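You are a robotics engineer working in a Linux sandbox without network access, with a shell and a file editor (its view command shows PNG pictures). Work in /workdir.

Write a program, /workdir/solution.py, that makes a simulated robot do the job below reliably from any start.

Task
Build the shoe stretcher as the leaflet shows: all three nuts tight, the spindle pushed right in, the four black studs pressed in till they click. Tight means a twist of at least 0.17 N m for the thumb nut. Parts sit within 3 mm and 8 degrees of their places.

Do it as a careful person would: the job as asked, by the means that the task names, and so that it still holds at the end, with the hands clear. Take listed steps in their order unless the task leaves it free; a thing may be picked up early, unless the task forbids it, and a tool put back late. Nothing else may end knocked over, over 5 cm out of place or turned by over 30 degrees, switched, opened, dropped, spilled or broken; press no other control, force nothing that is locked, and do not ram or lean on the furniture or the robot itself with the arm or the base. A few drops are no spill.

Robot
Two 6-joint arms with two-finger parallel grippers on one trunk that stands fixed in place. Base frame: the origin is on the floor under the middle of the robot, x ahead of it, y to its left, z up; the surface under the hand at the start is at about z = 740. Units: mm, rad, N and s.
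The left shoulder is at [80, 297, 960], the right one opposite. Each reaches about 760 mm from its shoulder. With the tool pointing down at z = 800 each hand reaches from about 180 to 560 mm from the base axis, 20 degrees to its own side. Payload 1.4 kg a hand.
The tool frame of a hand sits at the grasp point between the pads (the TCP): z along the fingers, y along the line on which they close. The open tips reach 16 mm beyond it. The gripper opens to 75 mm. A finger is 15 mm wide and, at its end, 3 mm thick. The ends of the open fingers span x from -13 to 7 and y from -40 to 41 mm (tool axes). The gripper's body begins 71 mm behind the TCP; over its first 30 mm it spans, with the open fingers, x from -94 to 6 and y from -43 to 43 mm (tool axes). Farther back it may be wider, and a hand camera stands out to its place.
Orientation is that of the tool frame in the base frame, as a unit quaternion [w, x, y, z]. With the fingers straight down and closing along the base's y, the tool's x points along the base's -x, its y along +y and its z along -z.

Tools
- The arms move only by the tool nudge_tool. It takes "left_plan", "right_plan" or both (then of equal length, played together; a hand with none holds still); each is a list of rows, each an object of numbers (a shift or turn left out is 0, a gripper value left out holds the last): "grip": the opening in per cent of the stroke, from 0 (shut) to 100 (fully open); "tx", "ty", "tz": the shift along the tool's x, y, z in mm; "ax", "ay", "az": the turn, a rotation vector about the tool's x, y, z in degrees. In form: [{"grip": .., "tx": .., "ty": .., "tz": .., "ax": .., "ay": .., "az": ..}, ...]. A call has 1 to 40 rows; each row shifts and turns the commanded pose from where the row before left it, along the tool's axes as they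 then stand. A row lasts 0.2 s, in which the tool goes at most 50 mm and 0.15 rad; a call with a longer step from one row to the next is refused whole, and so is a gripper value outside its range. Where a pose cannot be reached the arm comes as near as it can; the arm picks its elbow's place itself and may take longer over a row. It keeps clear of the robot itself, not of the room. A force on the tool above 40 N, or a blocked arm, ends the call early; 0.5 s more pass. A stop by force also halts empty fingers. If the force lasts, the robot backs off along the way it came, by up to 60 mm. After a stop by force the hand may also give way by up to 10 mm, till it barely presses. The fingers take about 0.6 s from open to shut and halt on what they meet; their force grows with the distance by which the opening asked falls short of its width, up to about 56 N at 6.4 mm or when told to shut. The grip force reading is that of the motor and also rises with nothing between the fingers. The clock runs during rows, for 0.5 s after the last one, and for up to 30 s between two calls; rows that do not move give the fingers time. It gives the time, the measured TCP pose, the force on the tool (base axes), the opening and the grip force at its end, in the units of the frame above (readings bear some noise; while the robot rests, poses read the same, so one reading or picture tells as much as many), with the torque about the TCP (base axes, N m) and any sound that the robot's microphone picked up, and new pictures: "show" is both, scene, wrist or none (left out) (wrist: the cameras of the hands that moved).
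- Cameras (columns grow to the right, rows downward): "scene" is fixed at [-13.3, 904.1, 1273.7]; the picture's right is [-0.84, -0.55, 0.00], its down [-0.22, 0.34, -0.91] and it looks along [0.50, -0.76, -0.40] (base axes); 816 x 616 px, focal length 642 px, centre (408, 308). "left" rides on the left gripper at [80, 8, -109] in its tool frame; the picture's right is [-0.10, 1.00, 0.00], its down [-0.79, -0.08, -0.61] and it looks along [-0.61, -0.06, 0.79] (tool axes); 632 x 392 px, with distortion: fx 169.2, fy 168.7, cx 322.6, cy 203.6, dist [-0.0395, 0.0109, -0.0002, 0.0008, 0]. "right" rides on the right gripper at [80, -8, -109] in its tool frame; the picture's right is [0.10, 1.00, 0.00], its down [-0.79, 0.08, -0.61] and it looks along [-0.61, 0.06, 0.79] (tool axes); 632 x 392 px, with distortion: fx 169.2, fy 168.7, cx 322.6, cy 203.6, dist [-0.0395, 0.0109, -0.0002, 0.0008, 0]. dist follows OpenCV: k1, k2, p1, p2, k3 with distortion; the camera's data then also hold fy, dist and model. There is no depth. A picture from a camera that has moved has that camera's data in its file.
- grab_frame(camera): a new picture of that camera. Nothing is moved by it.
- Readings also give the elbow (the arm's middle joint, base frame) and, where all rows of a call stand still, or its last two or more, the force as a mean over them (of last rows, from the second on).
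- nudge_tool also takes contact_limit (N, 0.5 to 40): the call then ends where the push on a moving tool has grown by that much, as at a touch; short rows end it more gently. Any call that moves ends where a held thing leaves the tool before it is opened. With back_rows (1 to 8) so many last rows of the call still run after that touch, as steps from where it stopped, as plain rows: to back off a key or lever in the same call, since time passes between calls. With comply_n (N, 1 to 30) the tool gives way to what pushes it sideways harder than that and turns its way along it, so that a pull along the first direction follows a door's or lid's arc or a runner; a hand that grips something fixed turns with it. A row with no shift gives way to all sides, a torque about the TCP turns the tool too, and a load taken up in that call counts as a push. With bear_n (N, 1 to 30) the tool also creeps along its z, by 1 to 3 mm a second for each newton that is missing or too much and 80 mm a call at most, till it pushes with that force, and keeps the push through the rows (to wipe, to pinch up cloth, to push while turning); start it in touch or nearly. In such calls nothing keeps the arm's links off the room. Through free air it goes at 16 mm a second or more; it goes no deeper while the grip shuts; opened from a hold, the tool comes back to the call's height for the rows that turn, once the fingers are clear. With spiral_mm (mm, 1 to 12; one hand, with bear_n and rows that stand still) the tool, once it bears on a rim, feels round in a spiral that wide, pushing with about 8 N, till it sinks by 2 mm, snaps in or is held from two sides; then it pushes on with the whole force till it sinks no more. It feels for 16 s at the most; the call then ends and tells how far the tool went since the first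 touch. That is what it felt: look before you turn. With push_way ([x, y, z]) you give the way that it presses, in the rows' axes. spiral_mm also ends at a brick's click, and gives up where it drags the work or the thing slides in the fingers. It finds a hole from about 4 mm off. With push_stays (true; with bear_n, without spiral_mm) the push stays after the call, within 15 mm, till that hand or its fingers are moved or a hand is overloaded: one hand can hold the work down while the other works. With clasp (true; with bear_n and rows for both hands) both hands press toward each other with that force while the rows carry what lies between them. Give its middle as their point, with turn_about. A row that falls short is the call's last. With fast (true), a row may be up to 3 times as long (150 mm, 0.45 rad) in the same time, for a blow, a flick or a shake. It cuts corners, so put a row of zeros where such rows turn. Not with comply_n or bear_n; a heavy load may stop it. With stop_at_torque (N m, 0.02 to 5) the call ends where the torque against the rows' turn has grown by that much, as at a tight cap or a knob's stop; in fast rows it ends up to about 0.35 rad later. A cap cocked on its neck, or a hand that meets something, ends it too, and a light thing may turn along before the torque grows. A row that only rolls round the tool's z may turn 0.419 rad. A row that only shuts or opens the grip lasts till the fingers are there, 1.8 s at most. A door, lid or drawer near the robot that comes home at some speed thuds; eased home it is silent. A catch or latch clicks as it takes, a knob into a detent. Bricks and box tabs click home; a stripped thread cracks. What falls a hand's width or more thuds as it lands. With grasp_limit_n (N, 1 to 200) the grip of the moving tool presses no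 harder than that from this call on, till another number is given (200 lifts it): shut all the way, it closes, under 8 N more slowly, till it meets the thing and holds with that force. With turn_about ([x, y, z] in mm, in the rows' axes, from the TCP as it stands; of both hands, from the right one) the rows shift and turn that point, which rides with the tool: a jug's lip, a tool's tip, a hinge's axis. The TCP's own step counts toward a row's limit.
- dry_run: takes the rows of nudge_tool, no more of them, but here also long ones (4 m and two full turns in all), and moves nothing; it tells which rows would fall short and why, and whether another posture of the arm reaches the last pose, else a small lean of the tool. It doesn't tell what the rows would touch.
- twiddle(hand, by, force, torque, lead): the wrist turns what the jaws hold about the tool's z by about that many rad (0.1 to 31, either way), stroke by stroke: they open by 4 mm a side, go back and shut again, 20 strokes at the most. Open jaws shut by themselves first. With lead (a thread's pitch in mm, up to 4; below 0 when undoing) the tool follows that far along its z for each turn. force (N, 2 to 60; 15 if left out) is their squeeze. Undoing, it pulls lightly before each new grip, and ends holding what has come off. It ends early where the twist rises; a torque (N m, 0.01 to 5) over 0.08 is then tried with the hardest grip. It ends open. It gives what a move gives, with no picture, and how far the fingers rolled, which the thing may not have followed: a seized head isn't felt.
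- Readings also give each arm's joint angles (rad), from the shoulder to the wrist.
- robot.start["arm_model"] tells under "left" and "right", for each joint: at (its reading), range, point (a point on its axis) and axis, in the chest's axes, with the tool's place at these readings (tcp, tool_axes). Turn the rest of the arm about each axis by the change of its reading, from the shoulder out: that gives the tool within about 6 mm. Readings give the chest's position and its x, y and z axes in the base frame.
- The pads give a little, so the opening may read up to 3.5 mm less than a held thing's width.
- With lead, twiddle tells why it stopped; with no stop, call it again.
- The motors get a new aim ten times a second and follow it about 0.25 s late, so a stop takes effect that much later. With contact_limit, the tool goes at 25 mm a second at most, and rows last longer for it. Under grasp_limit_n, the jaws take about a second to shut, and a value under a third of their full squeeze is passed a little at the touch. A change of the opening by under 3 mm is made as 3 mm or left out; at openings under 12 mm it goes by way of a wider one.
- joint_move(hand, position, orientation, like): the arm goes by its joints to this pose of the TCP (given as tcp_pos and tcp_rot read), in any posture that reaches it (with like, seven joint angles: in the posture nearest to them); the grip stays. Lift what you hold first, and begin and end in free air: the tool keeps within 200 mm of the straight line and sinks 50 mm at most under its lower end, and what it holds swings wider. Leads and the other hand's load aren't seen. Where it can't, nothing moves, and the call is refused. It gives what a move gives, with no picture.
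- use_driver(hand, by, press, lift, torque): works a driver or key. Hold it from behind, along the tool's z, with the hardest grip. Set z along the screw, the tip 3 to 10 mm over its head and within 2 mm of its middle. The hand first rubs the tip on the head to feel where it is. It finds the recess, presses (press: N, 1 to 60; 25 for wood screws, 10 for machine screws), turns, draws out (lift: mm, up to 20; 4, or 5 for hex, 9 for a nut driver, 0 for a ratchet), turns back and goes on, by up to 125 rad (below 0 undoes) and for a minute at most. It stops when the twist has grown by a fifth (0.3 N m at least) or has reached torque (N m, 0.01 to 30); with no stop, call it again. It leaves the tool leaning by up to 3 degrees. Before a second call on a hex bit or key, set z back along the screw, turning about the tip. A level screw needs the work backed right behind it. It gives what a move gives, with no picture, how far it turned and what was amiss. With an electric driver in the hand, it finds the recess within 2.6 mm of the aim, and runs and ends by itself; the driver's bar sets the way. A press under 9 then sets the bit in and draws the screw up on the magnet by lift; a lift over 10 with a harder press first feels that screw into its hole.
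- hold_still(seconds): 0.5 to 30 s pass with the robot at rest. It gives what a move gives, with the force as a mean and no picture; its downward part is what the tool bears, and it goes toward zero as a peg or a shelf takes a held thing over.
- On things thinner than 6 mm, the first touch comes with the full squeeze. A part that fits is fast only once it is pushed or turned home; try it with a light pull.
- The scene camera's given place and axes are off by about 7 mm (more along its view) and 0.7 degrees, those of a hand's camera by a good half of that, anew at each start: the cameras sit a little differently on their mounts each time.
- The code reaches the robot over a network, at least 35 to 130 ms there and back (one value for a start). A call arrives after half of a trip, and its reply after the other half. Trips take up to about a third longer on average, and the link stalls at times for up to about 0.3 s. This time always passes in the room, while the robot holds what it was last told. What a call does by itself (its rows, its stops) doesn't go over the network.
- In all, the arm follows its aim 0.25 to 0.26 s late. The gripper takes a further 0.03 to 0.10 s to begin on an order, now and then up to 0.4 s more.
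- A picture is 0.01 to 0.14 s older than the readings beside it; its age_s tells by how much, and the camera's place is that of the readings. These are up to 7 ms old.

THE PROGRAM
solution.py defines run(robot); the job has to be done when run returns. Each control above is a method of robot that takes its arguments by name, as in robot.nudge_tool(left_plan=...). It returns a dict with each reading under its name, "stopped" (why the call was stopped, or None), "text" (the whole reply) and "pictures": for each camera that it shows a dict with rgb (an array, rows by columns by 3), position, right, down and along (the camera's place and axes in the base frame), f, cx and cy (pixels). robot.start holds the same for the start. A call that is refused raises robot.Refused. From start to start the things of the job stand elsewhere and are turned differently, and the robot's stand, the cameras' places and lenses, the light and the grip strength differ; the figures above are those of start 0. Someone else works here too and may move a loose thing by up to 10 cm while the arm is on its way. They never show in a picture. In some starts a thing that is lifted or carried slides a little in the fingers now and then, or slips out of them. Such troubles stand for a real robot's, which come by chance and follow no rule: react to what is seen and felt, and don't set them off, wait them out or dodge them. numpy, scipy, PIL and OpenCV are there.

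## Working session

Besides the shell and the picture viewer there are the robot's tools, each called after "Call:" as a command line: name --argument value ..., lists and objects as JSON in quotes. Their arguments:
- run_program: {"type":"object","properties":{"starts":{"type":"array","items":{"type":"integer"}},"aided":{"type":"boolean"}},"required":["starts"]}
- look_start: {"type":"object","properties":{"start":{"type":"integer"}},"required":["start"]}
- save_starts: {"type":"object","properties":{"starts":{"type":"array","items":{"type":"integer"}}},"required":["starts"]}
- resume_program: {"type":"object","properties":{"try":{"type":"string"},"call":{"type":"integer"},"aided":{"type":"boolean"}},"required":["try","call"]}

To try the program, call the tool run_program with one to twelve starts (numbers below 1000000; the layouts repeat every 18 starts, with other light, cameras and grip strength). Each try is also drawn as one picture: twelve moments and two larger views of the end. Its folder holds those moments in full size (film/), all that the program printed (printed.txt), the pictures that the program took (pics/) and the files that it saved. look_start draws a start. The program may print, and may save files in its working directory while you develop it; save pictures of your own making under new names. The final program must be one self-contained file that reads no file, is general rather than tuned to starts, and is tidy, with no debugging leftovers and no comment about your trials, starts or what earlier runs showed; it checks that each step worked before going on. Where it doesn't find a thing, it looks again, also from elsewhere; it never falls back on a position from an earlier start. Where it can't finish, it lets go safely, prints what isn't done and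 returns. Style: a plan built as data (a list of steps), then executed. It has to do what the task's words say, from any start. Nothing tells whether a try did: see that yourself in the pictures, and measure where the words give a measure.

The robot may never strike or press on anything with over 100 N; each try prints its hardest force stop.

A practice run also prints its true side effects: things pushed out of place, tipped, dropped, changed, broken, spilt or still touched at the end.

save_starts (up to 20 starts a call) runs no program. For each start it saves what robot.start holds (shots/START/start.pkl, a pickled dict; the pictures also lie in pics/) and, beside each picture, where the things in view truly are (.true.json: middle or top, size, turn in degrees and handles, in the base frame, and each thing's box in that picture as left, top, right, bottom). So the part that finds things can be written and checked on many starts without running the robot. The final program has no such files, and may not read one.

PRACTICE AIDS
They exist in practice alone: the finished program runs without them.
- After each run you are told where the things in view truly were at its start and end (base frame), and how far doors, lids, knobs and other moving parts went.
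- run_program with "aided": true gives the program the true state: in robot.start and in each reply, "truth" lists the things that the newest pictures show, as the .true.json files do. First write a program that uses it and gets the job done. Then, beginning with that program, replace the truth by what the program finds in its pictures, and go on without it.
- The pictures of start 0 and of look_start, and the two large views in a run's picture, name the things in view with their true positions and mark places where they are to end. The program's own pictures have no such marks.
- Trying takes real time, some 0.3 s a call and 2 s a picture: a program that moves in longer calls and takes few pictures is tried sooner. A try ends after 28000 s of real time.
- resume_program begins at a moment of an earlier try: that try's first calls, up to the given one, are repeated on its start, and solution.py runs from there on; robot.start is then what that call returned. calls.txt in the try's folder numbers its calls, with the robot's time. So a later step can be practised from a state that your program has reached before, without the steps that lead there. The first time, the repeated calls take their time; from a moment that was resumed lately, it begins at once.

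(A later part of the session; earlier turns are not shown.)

```bash
cd /workdir; cat dev/xlib.py; cat dev/geo.py
```

```text
import numpy as np, pickle, time, os
from scipy.spatial.transform import Rotation as Rot
np.set_printoptions(precision=2,suppress=True,linewidth=170)
def q2R(q): return Rot.from_quat([q[1], q[2], q[3], q[0]]).as_matrix()
def R2q(R):
    x, y, z, w = Rot.from_matrix(R).as_quat(); return [float(w), float(x), float(y), float(z)]
def Rx(a): c,s=np.cos(a),np.sin(a); return np.array([[1,0,0],[0,c,-s],[0,s,c]])
def Ry(a): c,s=np.cos(a),np.sin(a); return np.array([[c,0,s],[0,1,0],[-s,0,c]])
def Rz(a): c,s=np.cos(a),np.sin(a); return np.array([[c,-s,0],[s,c,0],[0,0,1]])
rad=np.radians; deg=np.degrees
DOWN = np.diag([-1., 1., -1.])
def down(yaw, tilt=0, side=0): return Rz(rad(yaw))@Ry(-rad(tilt))@Rx(rad(side))@DOWN
SIDE={'left':1,'right':-1}
LO=np.array([-2.583,-1.536,0.035,-1.536,-1.536,-2.059]); HI=np.array([2.583,2.059,3.054,1.536,1.536,2.059])
def fk(h,q):
    # q: base yaw(+z), shoulder, elbow, wrist pitch, wrist side (0 = straight), roll(+z up)
    R=Rz(q[0]); p=np.array([60,300*SIDE[h],960.])+R@[20,0,0]
    R=R@Ry(q[1]); p=p+R@[0,0,264]
    R=R@Ry(q[2]-np.pi/2); p=p+R@[245,0,60]
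    R=R@Ry(q[3]-np.pi/2); p=p+R@[0,0,-74]
    R=R@Rx(q[4])@Rz(q[5]); p=p+R@[-44,0,-166.3]
    return p,R@DOWN
def fromread(h,j):
    s=SIDE[h]; return np.array([-s*j[0],j[1],j[3],j[4],s*(j[5]-np.pi/2),s*j[6]])
def ik(h,p,R):
    M=R@DOWN; W=p-M@[-44,0,-166.3]-[60,300*SIDE[h],960.]
    q0=np.arctan2(W[1],W[0]); N=Rz(-q0)@M
    q4=np.arcsin(np.clip(-N[1,2],-1,1)); phi=np.arctan2(N[0,2],N[2,2]); q5=np.arctan2(N[1,0],N[1,1])
    r=np.hypot(W[0],W[1])-20+74*np.sin(phi); z=W[2]+74*np.cos(phi)
    L1,L2=264.,np.hypot(245,60); d=np.hypot(r,z)
    c=(d*d-L1*L1-L2*L2)/(2*L1*L2)
    if abs(c)>1: return None
    b=np.arccos(c); q1=np.arctan2(r,z)-np.arctan2(L2*np.sin(b),L1+L2*np.cos(b))
    q2=b+np.arctan2(60,245); q3=phi-q1-q2+np.pi
    return np.array([q0,q1,q2,q3,q4,q5])
def ok(h,p,R,m=0.03):
    q=ik(h,np.array(p,float),R); return q is not None and (q>LO+m).all() and (q<HI-m).all() and q[2]>0.45
class X:
    def __init__(s,robot):
        s.r=robot; s.last=robot.start; s.log=[]; s.truth={}
        s.cmd={h:s.pose(h) for h in SIDE}
        s.note(robot.start,'start')
    def pose(s,h): return np.array(s.last[h+'_tcp_pos']),q2R(s.last[h+'_tcp_rot'])
    def note(s,r,tag):
        if 'left_tcp_pos' in r: s.last=r
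        d=dict(r); d['tag']=tag; d['cmd']=dict(s.cmd); s.log.append(d)
        return r
    def save(s): pickle.dump(s.log,open('log.pkl','wb'))
    def rows(s,h,p1,R1,step=40,turn=0.13,n=None):
        p0,R0=s.cmd[h]; rv=Rot.from_matrix(R0.T@R1).as_rotvec()
        n=n or int(max(1,np.ceil(np.linalg.norm(p1-p0)/step),np.ceil(np.linalg.norm(rv)/turn)))
        out=[]; R=R0
        for i in range(n):
            d=R.T@(p1-p0)/n; a=deg(rv/n)
            out.append({k:float(v) for k,v in zip(['tx','ty','tz','ax','ay','az'],[*d,*a])})
            R=R@Rot.from_rotvec(rv/n).as_matrix()
        return out
    def go(s,h,p,R,show=None,tag='',step=40,grip=None,quiet=False,wait=0,**kw):
        p=np.array(p,float)
        if not ok(h,p,R,0.0): print('UNREACH',tag,p); return None
        s.cmd[h]=s.pose(h)
        rows=s.rows(h,p,R,step)
        if grip is not None: rows[0]['grip']=grip
        rows+=[{'tx':0.0}]*wait
        if show: kw['show']=show
        r=s.r.nudge_tool(**{h+'_plan':rows},**kw)
        s.cmd[h]=(p,R); s.note(r,tag)
        pp,RR=s.pose(h)
        if r['stopped'] or 'out of reach' in r['text']: s.cmd[h]=(pp,RR); print('STOP',r['stopped'],[l for l in r['text'].split('\n') if 'reach' in l])
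        if not quiet: print(len(s.log)-1,tag,h,p,'err',pp-p,deg(Rot.from_matrix(RR@R.T).as_rotvec()),r[h+'_force'],r[h+'_gripper_width'],extra(r))
        return r
    def grip(s,h,g,show=None,tag='grip',**kw):
        if show: kw['show']=show
        r=s.r.nudge_tool(**{h+'_plan':[{'grip':g}]},**kw); s.note(r,tag)
        print(len(s.log)-1,tag,h,g,r[h+'_gripper_width'],r[h+'_gripper_force'],r[h+'_force'],r['stopped'],extra(r))
        return r
    def snap(s,cam,tag='snap'):
        r=s.r.grab_frame(camera=cam); d=dict(s.last); d.update(r); s.note(d,tag); return d
    def jm(s,h,p,R,tag='jm'):
        try: r=s.r.joint_move(hand=h,position=[float(v) for v in p],orientation=R2q(R))
        except s.r.Refused as e: print('REFUSED',tag,e); return None
        s.note(r,tag); pp,RR=s.pose(h); print(len(s.log)-1,tag,h,'jm err',pp-p,deg(Rot.from_matrix(RR@R.T).as_rotvec()),r['stopped'],extra(r)); return r
    def pick(s,h,p,R,op=100,lift=120,**kw):
        p=np.array(p,float)
        s.go(h,[p[0],p[1],860],R,grip=op,quiet=True)
        s.go(h,p-R[:,2]*40,R,quiet=True,show='wrist',tag='prepick')
        s.go(h,p,R,step=10,quiet=True); s.go(h,p,R,show='wrist',tag='atpick')
        s.grip(h,0,**kw)
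        s.go(h,p+[0,0,20],R,step=10,quiet=True)
        s.go(h,p+[0,0,lift],R,show='wrist',tag='held')
    def put(s,h,p,R,op=100):
        p=np.array(p,float)
        s.go(h,p+[0,0,120],R,quiet=True); s.go(h,p+[0,0,15],R,quiet=True)
        s.go(h,p+[0,0,-1],R,step=5,tag='put'); s.grip(h,op)
        s.go(h,p+[0,0,100],R,step=25,quiet=True)
def extra(r):
    return [l for l in r['text'].split('\n') if not any(l.startswith(k) for k in ['t:','left_','right_','chest','left joints allow','right joints allow'])]
def thing(r,name):
    return [t for t in r['truth'] if t['name']==name]
import numpy as np, cv2
from scipy.spatial import ConvexHull
from scipy.spatial.transform import Rotation as Rot

def unit(v):
    v=np.asarray(v,float); return v/np.maximum(np.linalg.norm(v,axis=-1,keepdims=True),1e-12)
def pose(p=(0,0,0),R=None):
    T=np.eye(4); T[:3,3]=p
    if R is not None: T[:3,:3]=R
    return T
def inv(T): return pose(-T[:3,:3].T@T[:3,3],T[:3,:3].T)
def apply(T,P): return np.asarray(P,float)@T[:3,:3].T+T[:3,3]
def rotv(v): return Rot.from_rotvec(v).as_matrix()
def logr(R): return Rot.from_matrix(R).as_rotvec()
def flat(x,y,yaw,z=740.): return pose((x,y,z),rotv([0,0,yaw]))
def ring(r,n=24,c=(0,0)):
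    a=np.arange(n)*2*np.pi/n; r=r/np.cos(np.pi/n)**.5
    return np.stack([c[0]+r*np.cos(a),c[1]+r*np.sin(a)],1)
def prism(xy,z0,z1): return [(x,y,z) for x,y in xy for z in (z0,z1)]
def box(x0,x1,y0,y1,z0,z1): return prism([(x,y) for x in (x0,x1) for y in (y0,y1)],z0,z1)
def lathe(prof,c=(0,0),n=24): return [(x,y,z) for r,z in prof for x,y in ring(r,n,c)]
def along_x(P): return np.array(P)[:,[2,0,1]]

class Shape:
    def __init__(s,solids,circles=(),step=1.5,crease=40):
        s.solids=[]; E=[]; s.corners=[]
        for k,(pts,col,sig) in enumerate(solids):
            h=ConvexHull(np.array(pts,float)); eq=h.equations
            s.solids.append(np.unique(eq.round(5),axis=0)); s.corners.append(h.points[h.vertices])
            for f,(tri,nb) in enumerate(zip(h.simplices,h.neighbors)):
                for j,g in enumerate(nb):
                    d=eq[f,:3]@eq[g,:3]
                    if g<f or d>1-1e-7: continue
                    a,b=h.points[tri[(j+1)%3]],h.points[tri[(j+2)%3]]; L=np.linalg.norm(b-a); n=max(1,round(L/step))
                    for t in (np.arange(n)+.5)/n:
                        E.append([*(a+t*(b-a)),*((b-a)/L),*eq[f,:3],*eq[g,:3],L/n,d<np.cos(np.radians(crease)),k,col,sig])
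        E=np.array(E); keep=np.ones(len(E),bool)
        for k,eq in enumerate(s.solids):
            for off in (E[:,6:9],E[:,9:12]):
                keep&=(E[:,14]==k)|(((E[:,:3]+.15*off)@eq[:,:3].T+eq[:,3]).max(1)>.05)
        E=list(E[keep])
        for c,n,r,col,sig in circles:
            n=unit(n); u=unit(np.cross(n,[.3,.5,.1])); v=np.cross(n,u); m=max(12,round(2*np.pi*r/min(step,1.)))
            for a in np.arange(m)*2*np.pi/m:
                o=np.cos(a)*u+np.sin(a)*v
                E.append(np.array([*(np.array(c)+r*o),*np.cross(n,o),*n,*o,2*np.pi*r/m,2,-1,col,sig]))
        E=np.array(E)
        s.P,s.T,s.N1,s.N2,s.len,s.kind,s.col,s.sig=E[:,:3],E[:,3:6],E[:,6:9],E[:,9:12],E[:,12],E[:,13].astype(int),E[:,15].astype(int),E[:,16]
        s.V=np.vstack(s.corners); s.mid=(s.V.min(0)+s.V.max(0))/2; s.rad=np.linalg.norm(s.V-s.mid,axis=1).max()
    def hides(s,eye,P,slack=.8):
        D=P-eye; L=np.linalg.norm(D,axis=1); D=D/L[:,None]; out=np.zeros(len(P),bool)
        for eq,V in zip(s.solids,s.corners):
            m=V.mean(0); r=np.linalg.norm(V-m,axis=1).max(); t=D@(m-eye)
            i=np.flatnonzero(((m-eye)@(m-eye)-t*t<r*r)&(t-r<L)&~out)
            if not len(i): continue
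            den=D[i]@eq[:,:3].T; den[np.abs(den)<1e-9]=1e-9
            t=-(eq[:,:3]@eye+eq[:,3]+.05)/den
            t0=np.where(den<0,t,-1e9).max(1); t1=np.where(den>0,t,1e9).min(1)
            out[i]=(t0<t1)&(t0<L[i]-slack)&(t1>0)
        return out
    def seen(s,eye):
        d=unit(eye-s.P); a=(d*s.N1).sum(1); b=(d*s.N2).sum(1)
        rim=(a*b<0)&(s.kind<2)
        i=np.flatnonzero(rim|((s.kind==1)&(a>0)&(b>0))|((s.kind==2)&(a>.25)))
        i=i[~s.hides(eye,s.P[i])]
        return i,rim[i]

class Cam:
    def __init__(s,p):
        s.f=np.array([p['f'],p.get('fy',p['f'])]); s.c=np.array([p['cx'],p['cy']])-OFF; s.k=np.array(p.get('dist',[0]*5),float)
        s.rgb=p['rgb']; s.size=np.array(s.rgb.shape[1::-1])
        U,_,Vt=np.linalg.svd(np.array([p['right'],p['down'],p['along']]).T)
        s.given=pose(p['position'],U@Vt); s.T=s.given.copy()
        s.lin=cv2.GaussianBlur(s.rgb.astype(np.float32)+20,(0,0),.5); s.img=np.log(s.lin)
    def pix(s,C):
        x=C[...,:2]/np.maximum(C[...,2:],1e-3); r2=np.minimum((x*x).sum(-1,keepdims=True),8)
        k1,k2,p1,p2=s.k[:4]; xy=2*x[...,:1]*x[...,1:]
        return (x*(1+k1*r2+k2*r2*r2)+xy*[p1,p2]+(r2+2*x*x)*[p2,p1])*s.f+s.c
    def project(s,P): return s.pix(apply(inv(s.T),P))
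    def rays(s,uv):
        K=np.array([[s.f[0],0,s.c[0]],[0,s.f[1],s.c[1]],[0,0,1]])
        x=cv2.undistortPointsIter(np.asarray(uv,float).reshape(-1,1,2),K,s.k,None,None,(1,30,0)).reshape(-1,2)
        return np.c_[x,np.ones(len(x))]
    def ground(s,uv,z):
        d=s.rays(uv)@s.T[:3,:3].T; return s.T[:3,3]+d*((z-s.T[2,3])/d[:,2:])
OFF=0.5
def sample(img,uv):
    m=uv.astype(np.float32); return cv2.remap(img,m[...,0],m[...,1],cv2.INTER_LINEAR,borderMode=cv2.BORDER_REPLICATE)

def outline(cam,shape,T,others=(),gap=1.5):
    eye=apply(inv(T),cam.T[:3,3]); i,rim=shape.seen(eye)
    M=inv(cam.T)@T; C=apply(M,shape.P[i]); uv=cam.pix(C)
    t=(cam.pix(C+.2*shape.T[i]@M[:3,:3].T)-uv)/.2; tl=np.linalg.norm(t,axis=1)
    n=np.c_[t[:,1],-t[:,0]]/np.maximum(tl,1e-9)[:,None]
    o=np.where((shape.kind[i]==2)[:,None],shape.N2[i],shape.N1[i]+shape.N2[i])
    n*=np.sign(((cam.pix(C+.2*o@M[:3,:3].T)-uv)*n).sum(1))[:,None]
    ok=(C[:,2]>15)&(uv>3).all(1)&(uv<cam.size-4).all(1)
    W=apply(T,shape.P[i])
    for sh,To in others:
        j=np.flatnonzero(ok); Ti=inv(To)
        if len(j): ok[j]=~sh.hides(apply(Ti,cam.T[:3,3]),apply(Ti,W[j]))
    w=shape.len[i]*tl/gap
    ok&=((i*0.6180339887)%1)<w
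    return dict(i=i[ok],rim=rim[ok],uv=uv[ok],n=n[ok],P=shape.P[i[ok]],w=np.clip(w[ok],1,2))

def edges(cam,o,reach):
    s=np.arange(-reach-1,reach+1.01,.5); n=o['n']; t=n[:,::-1]*[1,-1]
    if not len(n): return np.zeros(0),np.zeros(0)
    pr=sum(sample(cam.lin,o['uv'][:,None]+s[None,:,None]*n[:,None]+k*t[:,None]) for k in (-.7,0,.7))/3
    d=(pr[:,2:]-pr[:,:-2])/pr.mean(1,keepdims=True); s=s[1:-1]
    l=d.mean(2); g=np.sqrt(l*l+1.5*((d-l[...,None])**2).sum(2))
    pk=(g[:,1:-1]>=g[:,2:])&(g[:,1:-1]>g[:,:-2])
    sc=np.where(pk,np.sqrt(g[:,1:-1])*np.exp(-.5*(s[1:-1]/(.8*reach))**2),0)
    k=sc.argmax(1)+1; r=np.arange(len(k)); a,b,c=g[r,k-1],g[r,k],g[r,k+1]
    off=s[k]+.25*(a-c)/np.minimum(a-2*b+c,-1e-6)
    return np.clip(off,-reach,reach),np.where(sc.max(1)>0,b,0)
```

```bash
cd /workdir; cat dev/models.py; cat dev/par.json; cat dev/ba.py
```

```text
from geo import *
BLUE,WOOD,BRASS,BLACK,STEEL,RED,HOLE=range(7)
def rounded(pts,rs,n=5):
    out=[]; pts=np.array(pts,float)
    for i,(p,r) in enumerate(zip(pts,rs)):
        a,b=unit(pts[i-1]-p),unit(pts[(i+1)%len(pts)]-p); h=np.arccos(a@b)/2
        c=p+unit(a+b)*r/np.sin(h); u,v=p+a*r/np.tan(h)-c,p+b*r/np.tan(h)-c
        out+=[c+unit(u*(1-t)+v*t)*r for t in np.linspace(0,1,n)]
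    return out
PAR=dict(
 frame=dict(t=3.,hx0=-108.,hx1=-73.,hy=24.,ny=9.,tx0=10.,tx1=108.,ty0=31.,ty1=23.,r=6.,px=26.,py=25.,ph=51.,qx=-93.,qy=15.,qh=51.,sx=-93.,sy=-15.,sh=14.,sr=2.5,ux=100.,uy=16.,uh=8.,ur=2.,pr=3.),
 heel=dict(x0=-18.,x1=18.,y=25.,h=34.,r0=14.,r2=14.,r1=3.,hx=0.,hy=15.,hr=3.5,bz=14.,br=5.,c=1.5),
 wedge=dict(x0=-13.5,xm=2.,x1=13.5,y=12.,y1=6.,h=40.,bz=14.,br=4.5),
 bearing=dict(x=11.,y=10.,h=30.,bz=14.,br=4.5),
 link=dict(x=12.,y=32.,h=4.,hy=25.,hr=3.5),
 nut=dict(r=11.3,h=14.,z=5.,rb=7.,hr=3.,c=1.),
 stud=dict(r=8.,z0=6.,z1=14.,h=20.,r2=6.,z2=18.5,r3=2.5),
 board=dict(x=120.,y=65.,h=6.),
 block=dict(x=75.,y=20.,h=14.),
 spindle=dict(r=4.,tip=120.,c=3.,x0=-58.,r0=8.,x1=-74.,r1=9.5,x2=-95.,r2=12.5,x3=-113.,r3=12.5,x4=-120.,r4=7.),
)
def frame(t,hx0,hx1,hy,ny,tx0,tx1,ty0,ty1,r,px,py,ph,qx,qy,qh,sx,sy,sh,sr,ux,uy,uh,ur,pr):
    S=[(box(hx0,hx1,-hy,hy,0,t),BLUE,0),(box(hx1-1,tx0+1,-ny,ny,0,t),BLUE,0),
       (prism(rounded([(tx0,-ty0),(tx1,-ty1),(tx1,ty1),(tx0,ty0)],[r]*4),0,t),BLUE,0)]
    for x,y,rr,h in [(px,py,pr,ph),(px,-py,pr,ph),(qx,qy,pr,qh),(sx,sy,sr,sh),(ux,uy,ur,uh),(ux,-uy,ur,uh)]:
        S.append((lathe([(rr,t-1),(rr,h-.6),(rr-.6,h)],(x,y),16),STEEL,.3))
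    return Shape(S)
def heel(x0,x1,y,h,r0,r2,r1,hx,hy,hr,bz,br,c):
    o=lambda e:rounded([(x0+e,-y+e),(x1-e,-y+e),(x1-e,y-e),(x0+e,y-e)],[r0-e,r1-e/2,r1-e/2,r2-e],7)
    return Shape([(prism(o(0),0,h-c)+prism(o(c),0,h),WOOD,0)],[((hx,hy,h),(0,0,1),hr,HOLE,0),((x0,0,bz),(-1,0,0),br,HOLE,0),((x1,0,bz),(1,0,0),br,HOLE,0)],crease=50)
def wedge(x0,xm,x1,y,y1,h,bz,br):
    return Shape([(prism([(a,s*b) for a,b in[(x0,y),(xm,y),(x1,y1)] for s in(1,-1)],0,h),BLACK,0)],[((x0,0,bz),(-1,0,0),br,HOLE,0)])
def bearing(x,y,h,bz,br):
    return Shape([(box(-x,x,-y,y,0,h),BRASS,0)],[((s*x,0,bz),(s,0,0),br,HOLE,0) for s in(1,-1)])
def link(x,y,h,hy,hr):
    return Shape([(box(-x,x,-y,y,0,h),STEEL,0)],[((0,s*hy,h),(0,0,1),hr,HOLE,0) for s in(1,-1)])
def nut(r,h,z,rb,hr,c):
    return Shape([(lathe([(r-c,z),(r,z+c),(r,h-c),(r-c,h)],n=32),BRASS,0),(lathe([(rb,0),(rb,z+1)]),BRASS,0)],[((0,0,h),(0,0,1),hr,HOLE,0)],crease=50)
def stud(r,z0,z1,h,r2,z2,r3):
    return Shape([(lathe([(r,z0),(r,z1),(r2,z2),(r3,h)]),BLACK,0)],crease=60)
def board(x,y,h): return Shape([(box(-x,x,-y,y,0,h),WOOD,0)],step=3)
block=board
def spindle(r,tip,c,x0,r0,x1,r1,x2,r2,x3,r3,x4,r4):
    return Shape([(along_x(lathe([(r,x0-1),(r,tip-c),(r-c*.7,tip)],n=16)),STEEL,0),(along_x(lathe([(r0,x0),(r1,x1)])),RED,0),(along_x(lathe([(r1,x1),(r2,x2),(r3,x3),(r4,x4)])),RED,0)],crease=70)
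def make(n,par=None): return globals()[n](**(par or PAR[n]))
KIND={'stretcher frame':'frame','heel block':'heel','wedge':'wedge','brass bearing':'bearing','link plate':'link','thumb nut':'nut','pressure stud':'stud','spindle board':'board','plug block':'block','spindle':'spindle','left toe block':'toeL','right toe block':'toeR'}
def truepose(t):
    k=KIND[t['name']]; x,y,z=t['centre']; a=np.radians(t['yaw'])
    if k=='spindle': return flat(x,y,a,764.)
    return flat(x,y,a,t['foot_top_z'][0])
def draw(cam,objs,sc=3,others=(),crop=None):
    im=cv2.resize(np.ascontiguousarray(cam.rgb[...,::-1]),None,fx=sc,fy=sc,interpolation=cv2.INTER_CUBIC)
    for k,(sh,T) in enumerate(objs):
        o=outline(cam,sh,T,[b for j,b in enumerate(objs) if j!=k]+list(others),gap=1.5)
        for (u,v),r in zip((o['uv']+.5)*sc-.5,o['rim']): cv2.circle(im,(int(u*16),int(v*16)),12,(0,255,0) if r else (255,0,255),-1,cv2.LINE_AA,4)
    return im if crop is None else im[crop[1]*sc:crop[3]*sc,crop[0]*sc:crop[2]*sc]

PAR['finger']=dict(xt=5.5,xb=6.5,zt=16.,a0=-4.,a1=-24.,a2=-58.,o0=2.3,z1=-8.,o1=6.5,z2=-45.,o2=18.,z3=-58.,o3=20.,i2=1.,c=1.5,i1=0.)
def finger(xt,xb,zt,a0,a1,a2,o0,z1,o1,z2,o2,z3,o3,i2,c,i1,s=1):
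    X=lambda z:xt+(xb-xt)*(zt-z)/(zt-z3)
    sec=lambda z,a,i,o:[(X(z),0,z),(X(z),s*o,z),(a,s*(i+i1),z),(a,s*max(o*.7,i+i1+.5),z)]
    tip=sec(zt-c,a0-c*.8,0,o0)+[(x,s*y,zt) for x in (xt-c,a0+c/2) for y in (0,o0-.7)]
    return Shape([(tip+sec(z1,a1,0,o1),BLACK,0),(sec(z1,a1,0,o1)+sec(z2,a2,i2,o2)+sec(z3,a2,i2*(z3-z1)/(z2-z1),o3),BLACK,0)],crease=179)
def fingerM(**k): return finger(**k,s=-1)
PAR['fingerM']=PAR['finger']
def body(side):
    return Shape([(box(-94,7,-43,43,-101,-70),BLACK,0),(box(-90,8,-60,60,-72,-57),BLACK,0),(lathe([(30,-100),(30,-200)],(-44,0)),BLACK,0)],step=20)
TOEX=[-66,-40,-10,20,40,52,60,66.]
PAR['toeL']=dict(xs=-38.,hs=30.,yi=-20.5,yb=-10.5,p0=-20.,p1=11.,yp=-8.5,hx=-52.,hy=3.,hr=3.5,ax=-5.,ay=9.,az=35.,bx=38.,by=0.,bz=28.,ro=6.,ri=3.,e=3.,zc=10.,
   w0=30.,w1=36.,w2=40.,w3=40.,w4=35.,w5=26.,w6=17.,w7=5.,h0=36.,h1=37.,h2=37.,h3=34.,h4=29.,h5=24.,h6=18.,h7=11.,ym=-17.,wb=.93)
def toeL(xs,hs,yi,yb,p0,p1,yp,hx,hy,hr,ax,ay,az,bx,by,bz,ro,ri,e,zc,ym,wb,s=1,**k):
    from scipy.interpolate import PchipInterpolator as Pc
    from scipy.spatial import HalfspaceIntersection as HI
    W=Pc(TOEX,[k['w%d'%i] for i in range(8)]); H=Pc(TOEX,[k['h%d'%i] for i in range(8)]); pts=[]
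    for x in [-66,-53,-40,-25,-10,5,20,30,40,46,52,56,60,63,66]:
        w,h=W(x),H(x); c=zc*h/37
        pts+=[(x,yi,0),(x,yi+w*wb,0)]+[(x,yi+w*np.cos(a)**(2/e),c+(h-c)*np.sin(a)**(2/e)) for a in np.linspace(0,np.pi/2,9)]
    eq=np.unique(ConvexHull(pts).equations.round(7),axis=0)
    def cut(x0,x1,y0,z1):
        v=HI(np.vstack([eq,[[-1,0,0,x0],[1,0,0,-x1],[0,-1,0,y0],[0,0,1,-z1]]]),np.array([(max(x0,-66)+min(x1,50))/2,y0+2,5.])).intersections
        return (v*[1,s,1],WOOD,0)
    S=[cut(-70,xs+1,yb,hs),cut(xs,p0,ym,50),cut(p0-1,p1+1,yp,50),cut(p1,70,yi,50)]
    S+=[(lathe([(ro,z-6),(ro,z)],(x,s*y)),BRASS,0) for x,y,z in[(ax,ay,az),(bx,by,bz)]]
    return Shape(S,[((hx,s*hy,hs),(0,0,1),hr,HOLE,0),((ax,s*ay,az),(0,0,1),ri,HOLE,0),((bx,s*by,bz),(0,0,1),ri,HOLE,0)],crease=55)
def toeR(**k): return toeL(**k,s=-1)
PAR['toeR']=PAR['toeL']
SHARE={'toeR':'toeL','fingerM':'finger'}
{"frame": {"t": 3.463, "hx0": -108.0, "hx1": -73.226, "hy": 23.897, "ny": 8.941, "tx0": 9.869, "tx1": 107.669, "ty0": 30.929, "ty1": 23.923, "r": 5.932, "px": 26.816, "py": 24.019, "ph": 50.633, "qx": -90.163, "qy": 13.513, "qh": 49.807, "sx": -90.146, "sy": -13.451, "sh": 14.907, "sr": 2.436, "ux": 97.758, "uy": 16.011, "uh": 8.913, "ur": 2.477, "pr": 2.883}, "heel": {"x0": -17.148, "x1": 18.101, "y": 24.578, "h": 33.111, "r0": 8.196, "r2": 17.365, "r1": 3.0, "hx": 2.456, "hy": 13.427, "hr": 3.31, "bz": 14.24, "br": 4.084, "c": 1.5}, "wedge": {"x0": -13.677, "xm": 1.752, "x1": 12.825, "y": 11.803, "y1": 5.903, "h": 39.109, "bz": 14.0, "br": 4.5}, "bearing": {"x": 10.818, "y": 9.762, "h": 29.557, "bz": 14.344, "br": 4.489}, "link": {"x": 11.822, "y": 31.913, "h": 3.488, "hy": 23.949, "hr": 3.554}, "nut": {"r": 11.255, "h": 13.543, "z": 4.134, "rb": 7.32, "hr": 3.12, "c": 1.0}, "stud": {"r": 7.816, "z0":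 6.0, "z1": 15.049, "h": 19.665, "r2": 6.302, "z2": 18.5, "r3": 4.115}, "board": {"x": 119.869, "y": 64.837, "h": 7.137}, "block": {"x": 74.978, "y": 19.85, "h": 13.244}, "spindle": {"r": 3.847, "tip": 120.21, "c": 2.534, "x0": -57.437, "r0": 7.887, "x1": -74.0, "r1": 8.7, "x2": -95.0, "r2": 12.31, "x3": -113.0, "r3": 11.857, "x4": -119.727, "r4": 6.874}, "finger": {"xt": 6.919, "xb": 7.009, "zt": 16.0, "a0": -5.482, "a1": -26.3, "a2": -63.922, "o0": 2.318, "z1": -11.617, "o1": 6.987, "z2": -44.544, "o2": 20.728, "z3": -58.0, "o3": 26.008, "i2": 5.327, "c": 1.5, "i1": -0.005}, "toeL": {"xs": -38.263, "hs": 30.821, "yi": -20.943, "yb": -11.47, "p0": -22.844, "p1": 5.519, "yp": -9.464, "hx": -52.93, "hy": 2.136, "hr": 3.351, "ax": -7.946, "ay": 3.112, "az": 34.923, "bx": 32.065, "by": -5.877, "bz": 30.286, "ro": 5.499, "ri": 2.829, "e": 4.076, "zc": 2.554, "w0": 30.228, "w1": 36.374, "w2": 39.607, "w3": 40.777, "w4": 35.345, "w5": 29.246, "w6": 21.725, "w7": 10.061, "h0": 34.946, "h1": 36.97, "h2": 35.096, "h3": 31.132, "h4": 27.606, "h5": 23.068, "h6": 17.872, "h7": 8.603, "ym": -16.969, "wb": 0.935}}import sys; sys.path.insert(0,'/workdir/dev')
from models import *
from xlib import q2R,SIDE,fromread,fk,ik
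from view import sheet,label
import pickle,json,os
from scipy.spatial import cKDTree
import scipy.sparse as sp
np.set_printoptions(precision=2,suppress=True,linewidth=170)
if os.path.exists('/workdir/dev/par.json'):
    for n,d in json.load(open('/workdir/dev/par.json')).items():
        for k,v in d.items():
            if k in PAR[n]: PAR[n][k]=v
def savepar(): json.dump({n:{k:round(v,3) for k,v in d.items()} for n,d in PAR.items() if n not in SHARE},open('/workdir/dev/par.json','w'))
SH={n:make(n) for n in PAR}; BODY=body(1)
def tone(cam):
    g=np.mgrid[10:cam.size[0]:12,10:int(cam.size[1]*.6):12].reshape(2,-1).T
    d=cam.rays(g)@cam.T[:3,:3].T; P=cam.ground(g,740)
    ok=(d[:,2]<-.2)&(P[:,0]>200)&(np.abs(P[:,1])<500)&(P[:,0]<750)
    v=cam.img[g[ok,1],g[ok,0]]; w=v[:,0]-v[:,2]; m=np.median(w); lo=np.percentile(w,30)
    k=np.abs(w-lo)<.06
    return np.median(v[k],0)
def classes(cam):
    d=cam.img-tone(cam); w=d[...,0]-d[...,2]; l=d.mean(2)
    sg=lambda x:1/(1+np.exp(-np.clip(x,-30,30)))
    warm=sg((w-.22)/.05); blue=sg((-w-.3)/.07); dark=sg((-l-.4)/.1)*(1-warm)*(1-blue)
    cam.cls=np.stack([blue,warm,warm,dark,1-warm,warm],-1).astype(np.float32)
def jac(cam,W,n):
    # d(n.uv)/d(world point)
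    Ti=inv(cam.T); C=apply(Ti,W); u=cam.pix(C)
    return np.stack([((cam.pix(C+.01*Ti[:3,k])-u)*n).sum(1)/.01 for k in range(3)],1),u
def coarse(cam,objs,occ,piv,sig=(2.5,3.),rounds=6,N=300,seed=0):
    rng=np.random.default_rng(seed); I=[];O=[];Cc=[];Wp=[];Nn=[]
    for k,(sh,T) in enumerate(objs):
        o=outline(cam,sh,T,[b for j,b in enumerate(objs) if j!=k]+occ,gap=3)
        m=o['rim']&(sh.col[o['i']]!=STEEL)
        Wp.append(apply(T,o['P'][m])); Nn.append(o['n'][m]); Cc.append(sh.col[o['i'][m]])
    Wp,Nn,Cc=map(np.concatenate,(Wp,Nn,Cc))
    mu=np.zeros(6); sd=np.array([np.radians(sig[0])]*3+[sig[1]]*3); s0=sd.copy(); T0=cam.T.copy()
    for it in range(rounds):
        b=max(1.,6*.65**it); m=np.stack([cv2.GaussianBlur(cam.cls[...,c],(0,0),b) for c in range(6)],-1)
        X=mu+rng.normal(size=(N,6))*sd; X[0]=mu
        R=Rot.from_rotvec(X[:,:3]).as_matrix()
        Q=np.einsum('kji,knj->kni',R,Wp[None]-piv-X[:,None,3:])+piv
        uv=cam.pix(apply(inv(T0),Q))
        def at(u):
            u=np.clip(np.round(u).astype(int),0,cam.size-1); return m[u[...,1],u[...,0],Cc]
        sc=(at(uv-Nn*b*1.2)-at(uv+Nn*b*1.2)).mean(1)-.004*((X/s0)**2).sum(1)
        e=X[np.argsort(-sc)[:N//15]]; mu=e.mean(0); sd=e.std(0)*1.1+.1*sd
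    cam.T=pose(piv+mu[3:]-rotv(mu[:3])@piv,rotv(mu[:3]))@T0
    return sc.max()
def shape_jac(n,keys):
    sh=SH[n]; f=lambda s:np.c_[s.P,2*unit(s.N1+s.N2),4*np.abs(s.T),s.col*5,(s.kind==2)*9]; out=[]
    for k in keys:
        d=.2 if k not in('wb',) else .01; D=0
        for sg in(1,-1):
            s2=make(n,{**PAR[n],k:PAR[n][k]+sg*d}); dist,j=cKDTree(f(s2)).query(f(sh)); v=s2.P[j]-sh.P
            v-=s2.T[j]*(v*s2.T[j]).sum(1)[:,None]; v[np.linalg.norm(v,axis=1)>.6]=0; D=D+sg*v/d/2
        out.append(D)
    return np.stack(out,1) if out else np.zeros((len(sh.P),0,3))
def adjust(views,things,free,reach,sig=.35,psig=2.,verbose=True,camsig=(3.,6.)):
    # views: dict(cam, piv, ids, occ, T0); things: dict(kind,T,T0,sd(6))
    idx={}; n=6*len(views)+6*len(things)
    for k,keys in free.items(): idx[k]=n; n+=len(keys)
    SJ={k:shape_jac(k,free[SHARE.get(k,k)]) for k in {t['kind'] for t in things} if SHARE.get(k,k) in free}
    H=np.zeros((n,n)); g=np.zeros(n); stat={}
    def prior(o,T,T0,piv,sd):
        D=T@inv(T0); e=np.r_[logr(D[:3,:3]),apply(D,piv)-piv]; i=np.arange(o,o+6); H[i,i]+=1/sd**2; g[i]-=e/sd**2
    for vi,v in enumerate(views):
        cam=v['cam']; prior(6*vi,cam.T,v['T0'],v['piv'],v.get('sd',np.r_[[np.radians(camsig[0])]*3,[camsig[1]]*3]))
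        objs={k:(SH[things[k]['kind']],things[things[k].get('of',k)]['T']@v.get('shift',{}).get(k,np.eye(4))) for k in v['ids']}
        for k,(sh,T) in objs.items():
            o=outline(cam,sh,T,[b for j,b in objs.items() if j!=k]+v['occ'])
            if len(o['i'])<4: continue
            off,st=edges(cam,o,reach); W=apply(T,o['P']); J,_=jac(cam,W,o['n']); c=max(reach/3,.5)
            s=np.hypot(sig,sh.sig[o['i']]); w=o['w']*np.clip((st-.03)/.12,0,1)/(1+(off/c)**2)**2/s**2/4
            kind=things[k]['kind']; A=[-np.cross(W-v['piv'],J),-J,np.cross(W-things[things[k].get('of',k)]['T'][:3,3],J),J]; ii=[np.arange(6)+6*vi,np.arange(6)+6*(len(views)+things[k].get('of',k))]
            if kind in SJ: A.append(np.einsum('nkj,nj->nk',SJ[kind][o['i']],J@T[:3,:3])); ii.append(idx[SHARE.get(kind,kind)]+np.arange(A[-1].shape[1]))
            A=np.hstack(A); ii=np.concatenate(ii); H[np.ix_(ii,ii)]+=A.T@(A*w[:,None]); g[ii]+=A.T@(w*off)
            stat.setdefault(kind,[]).append(np.abs(off[st>.08]))
    for k,t in enumerate(things): prior(6*(len(views)+k),t['T'],t['T0'],t['T'][:3,3],t['sd'])
    i=np.arange(6*(len(views)+len(things)),n); H[i,i]+=1/psig**2
    C=np.linalg.inv(H); x=C@g
    up=lambda T,e,piv:pose(piv+e[3:]-rotv(e[:3])@piv,rotv(e[:3]))@T
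    for vi,v in enumerate(views): v['cam'].T=up(v['cam'].T,x[6*vi:6*vi+6],v['piv']); v['C']=C[6*vi:6*vi+6,6*vi:6*vi+6]
    for k,t in enumerate(things): o=6*(len(views)+k); t['T']=up(t['T'],x[o:o+6],t['T'][:3,3])
    sd={}
    for k,keys in free.items():
        for j,key in enumerate(keys): PAR[k][key]+=float(np.clip(x[idx[k]+j],-1.5,1.5)*(.3 if key in('wb',) else 1)); sd[k,key]=np.sqrt(C[idx[k]+j,idx[k]+j])
    for k in SH:
        if SHARE.get(k,k) in free: SH[k]=make(k)
    if verbose: print('reach',reach,{k:round(float(np.median(np.concatenate(v))),2) for k,v in stat.items() if len(np.concatenate(v))})
    return sd
def showpar(free,sd):
    for k,keys in free.items(): print(k,' '.join(f'{key}={PAR[k][key]:.2f}'+(f'(±{sd[k,key]:.1f})' if sd[k,key]>.15 else '') for key in keys))
def gripper(Tt,w):
    return [(SH['finger'],Tt@pose((0,w/2,0))),(SH['fingerM'],Tt@pose((0,-w/2,0))),(BODY,Tt)]

BLOCK=Shape([(box(-90,12,-70,70,-80,-52),BLACK,0)],step=30)
def handeye(r,h):
    cam=Cam(r['pictures'][h]); Tt=pose(r[h+'_tcp_pos'],q2R(r[h+'_tcp_rot'])); cam.T=inv(Tt)@cam.given; w=r[h+'_gripper_width']
    things=[dict(kind=k,T=np.eye(4),T0=np.eye(4),sd=np.full(6,1e-5)) for k in('finger','fingerM')]
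    v=dict(cam=cam,piv=cam.T[:3,3].copy(),ids=[0,1],occ=[(BLOCK,np.eye(4))],T0=cam.T.copy(),shift={0:pose((0,w/2,0)),1:pose((0,-w/2,0))},sd=np.r_[[np.radians(.25)]*3,[3]*3])
    l=cam.img.mean(2); ref=np.median(l[330:380,300:350]); d=(l<ref+.45).astype(np.float32); cam.cls=np.stack([d]*6,-1)
    coarse(cam,[(SH[t['kind']],v['shift'][k]) for k,t in enumerate(things)],v['occ'],v['piv'],sig=(.25,3))
    for q in (3,2,1.5,1.5): adjust([v],things,{},q,verbose=False)
    return cam.T,inv(v['T0'])@cam.T
```

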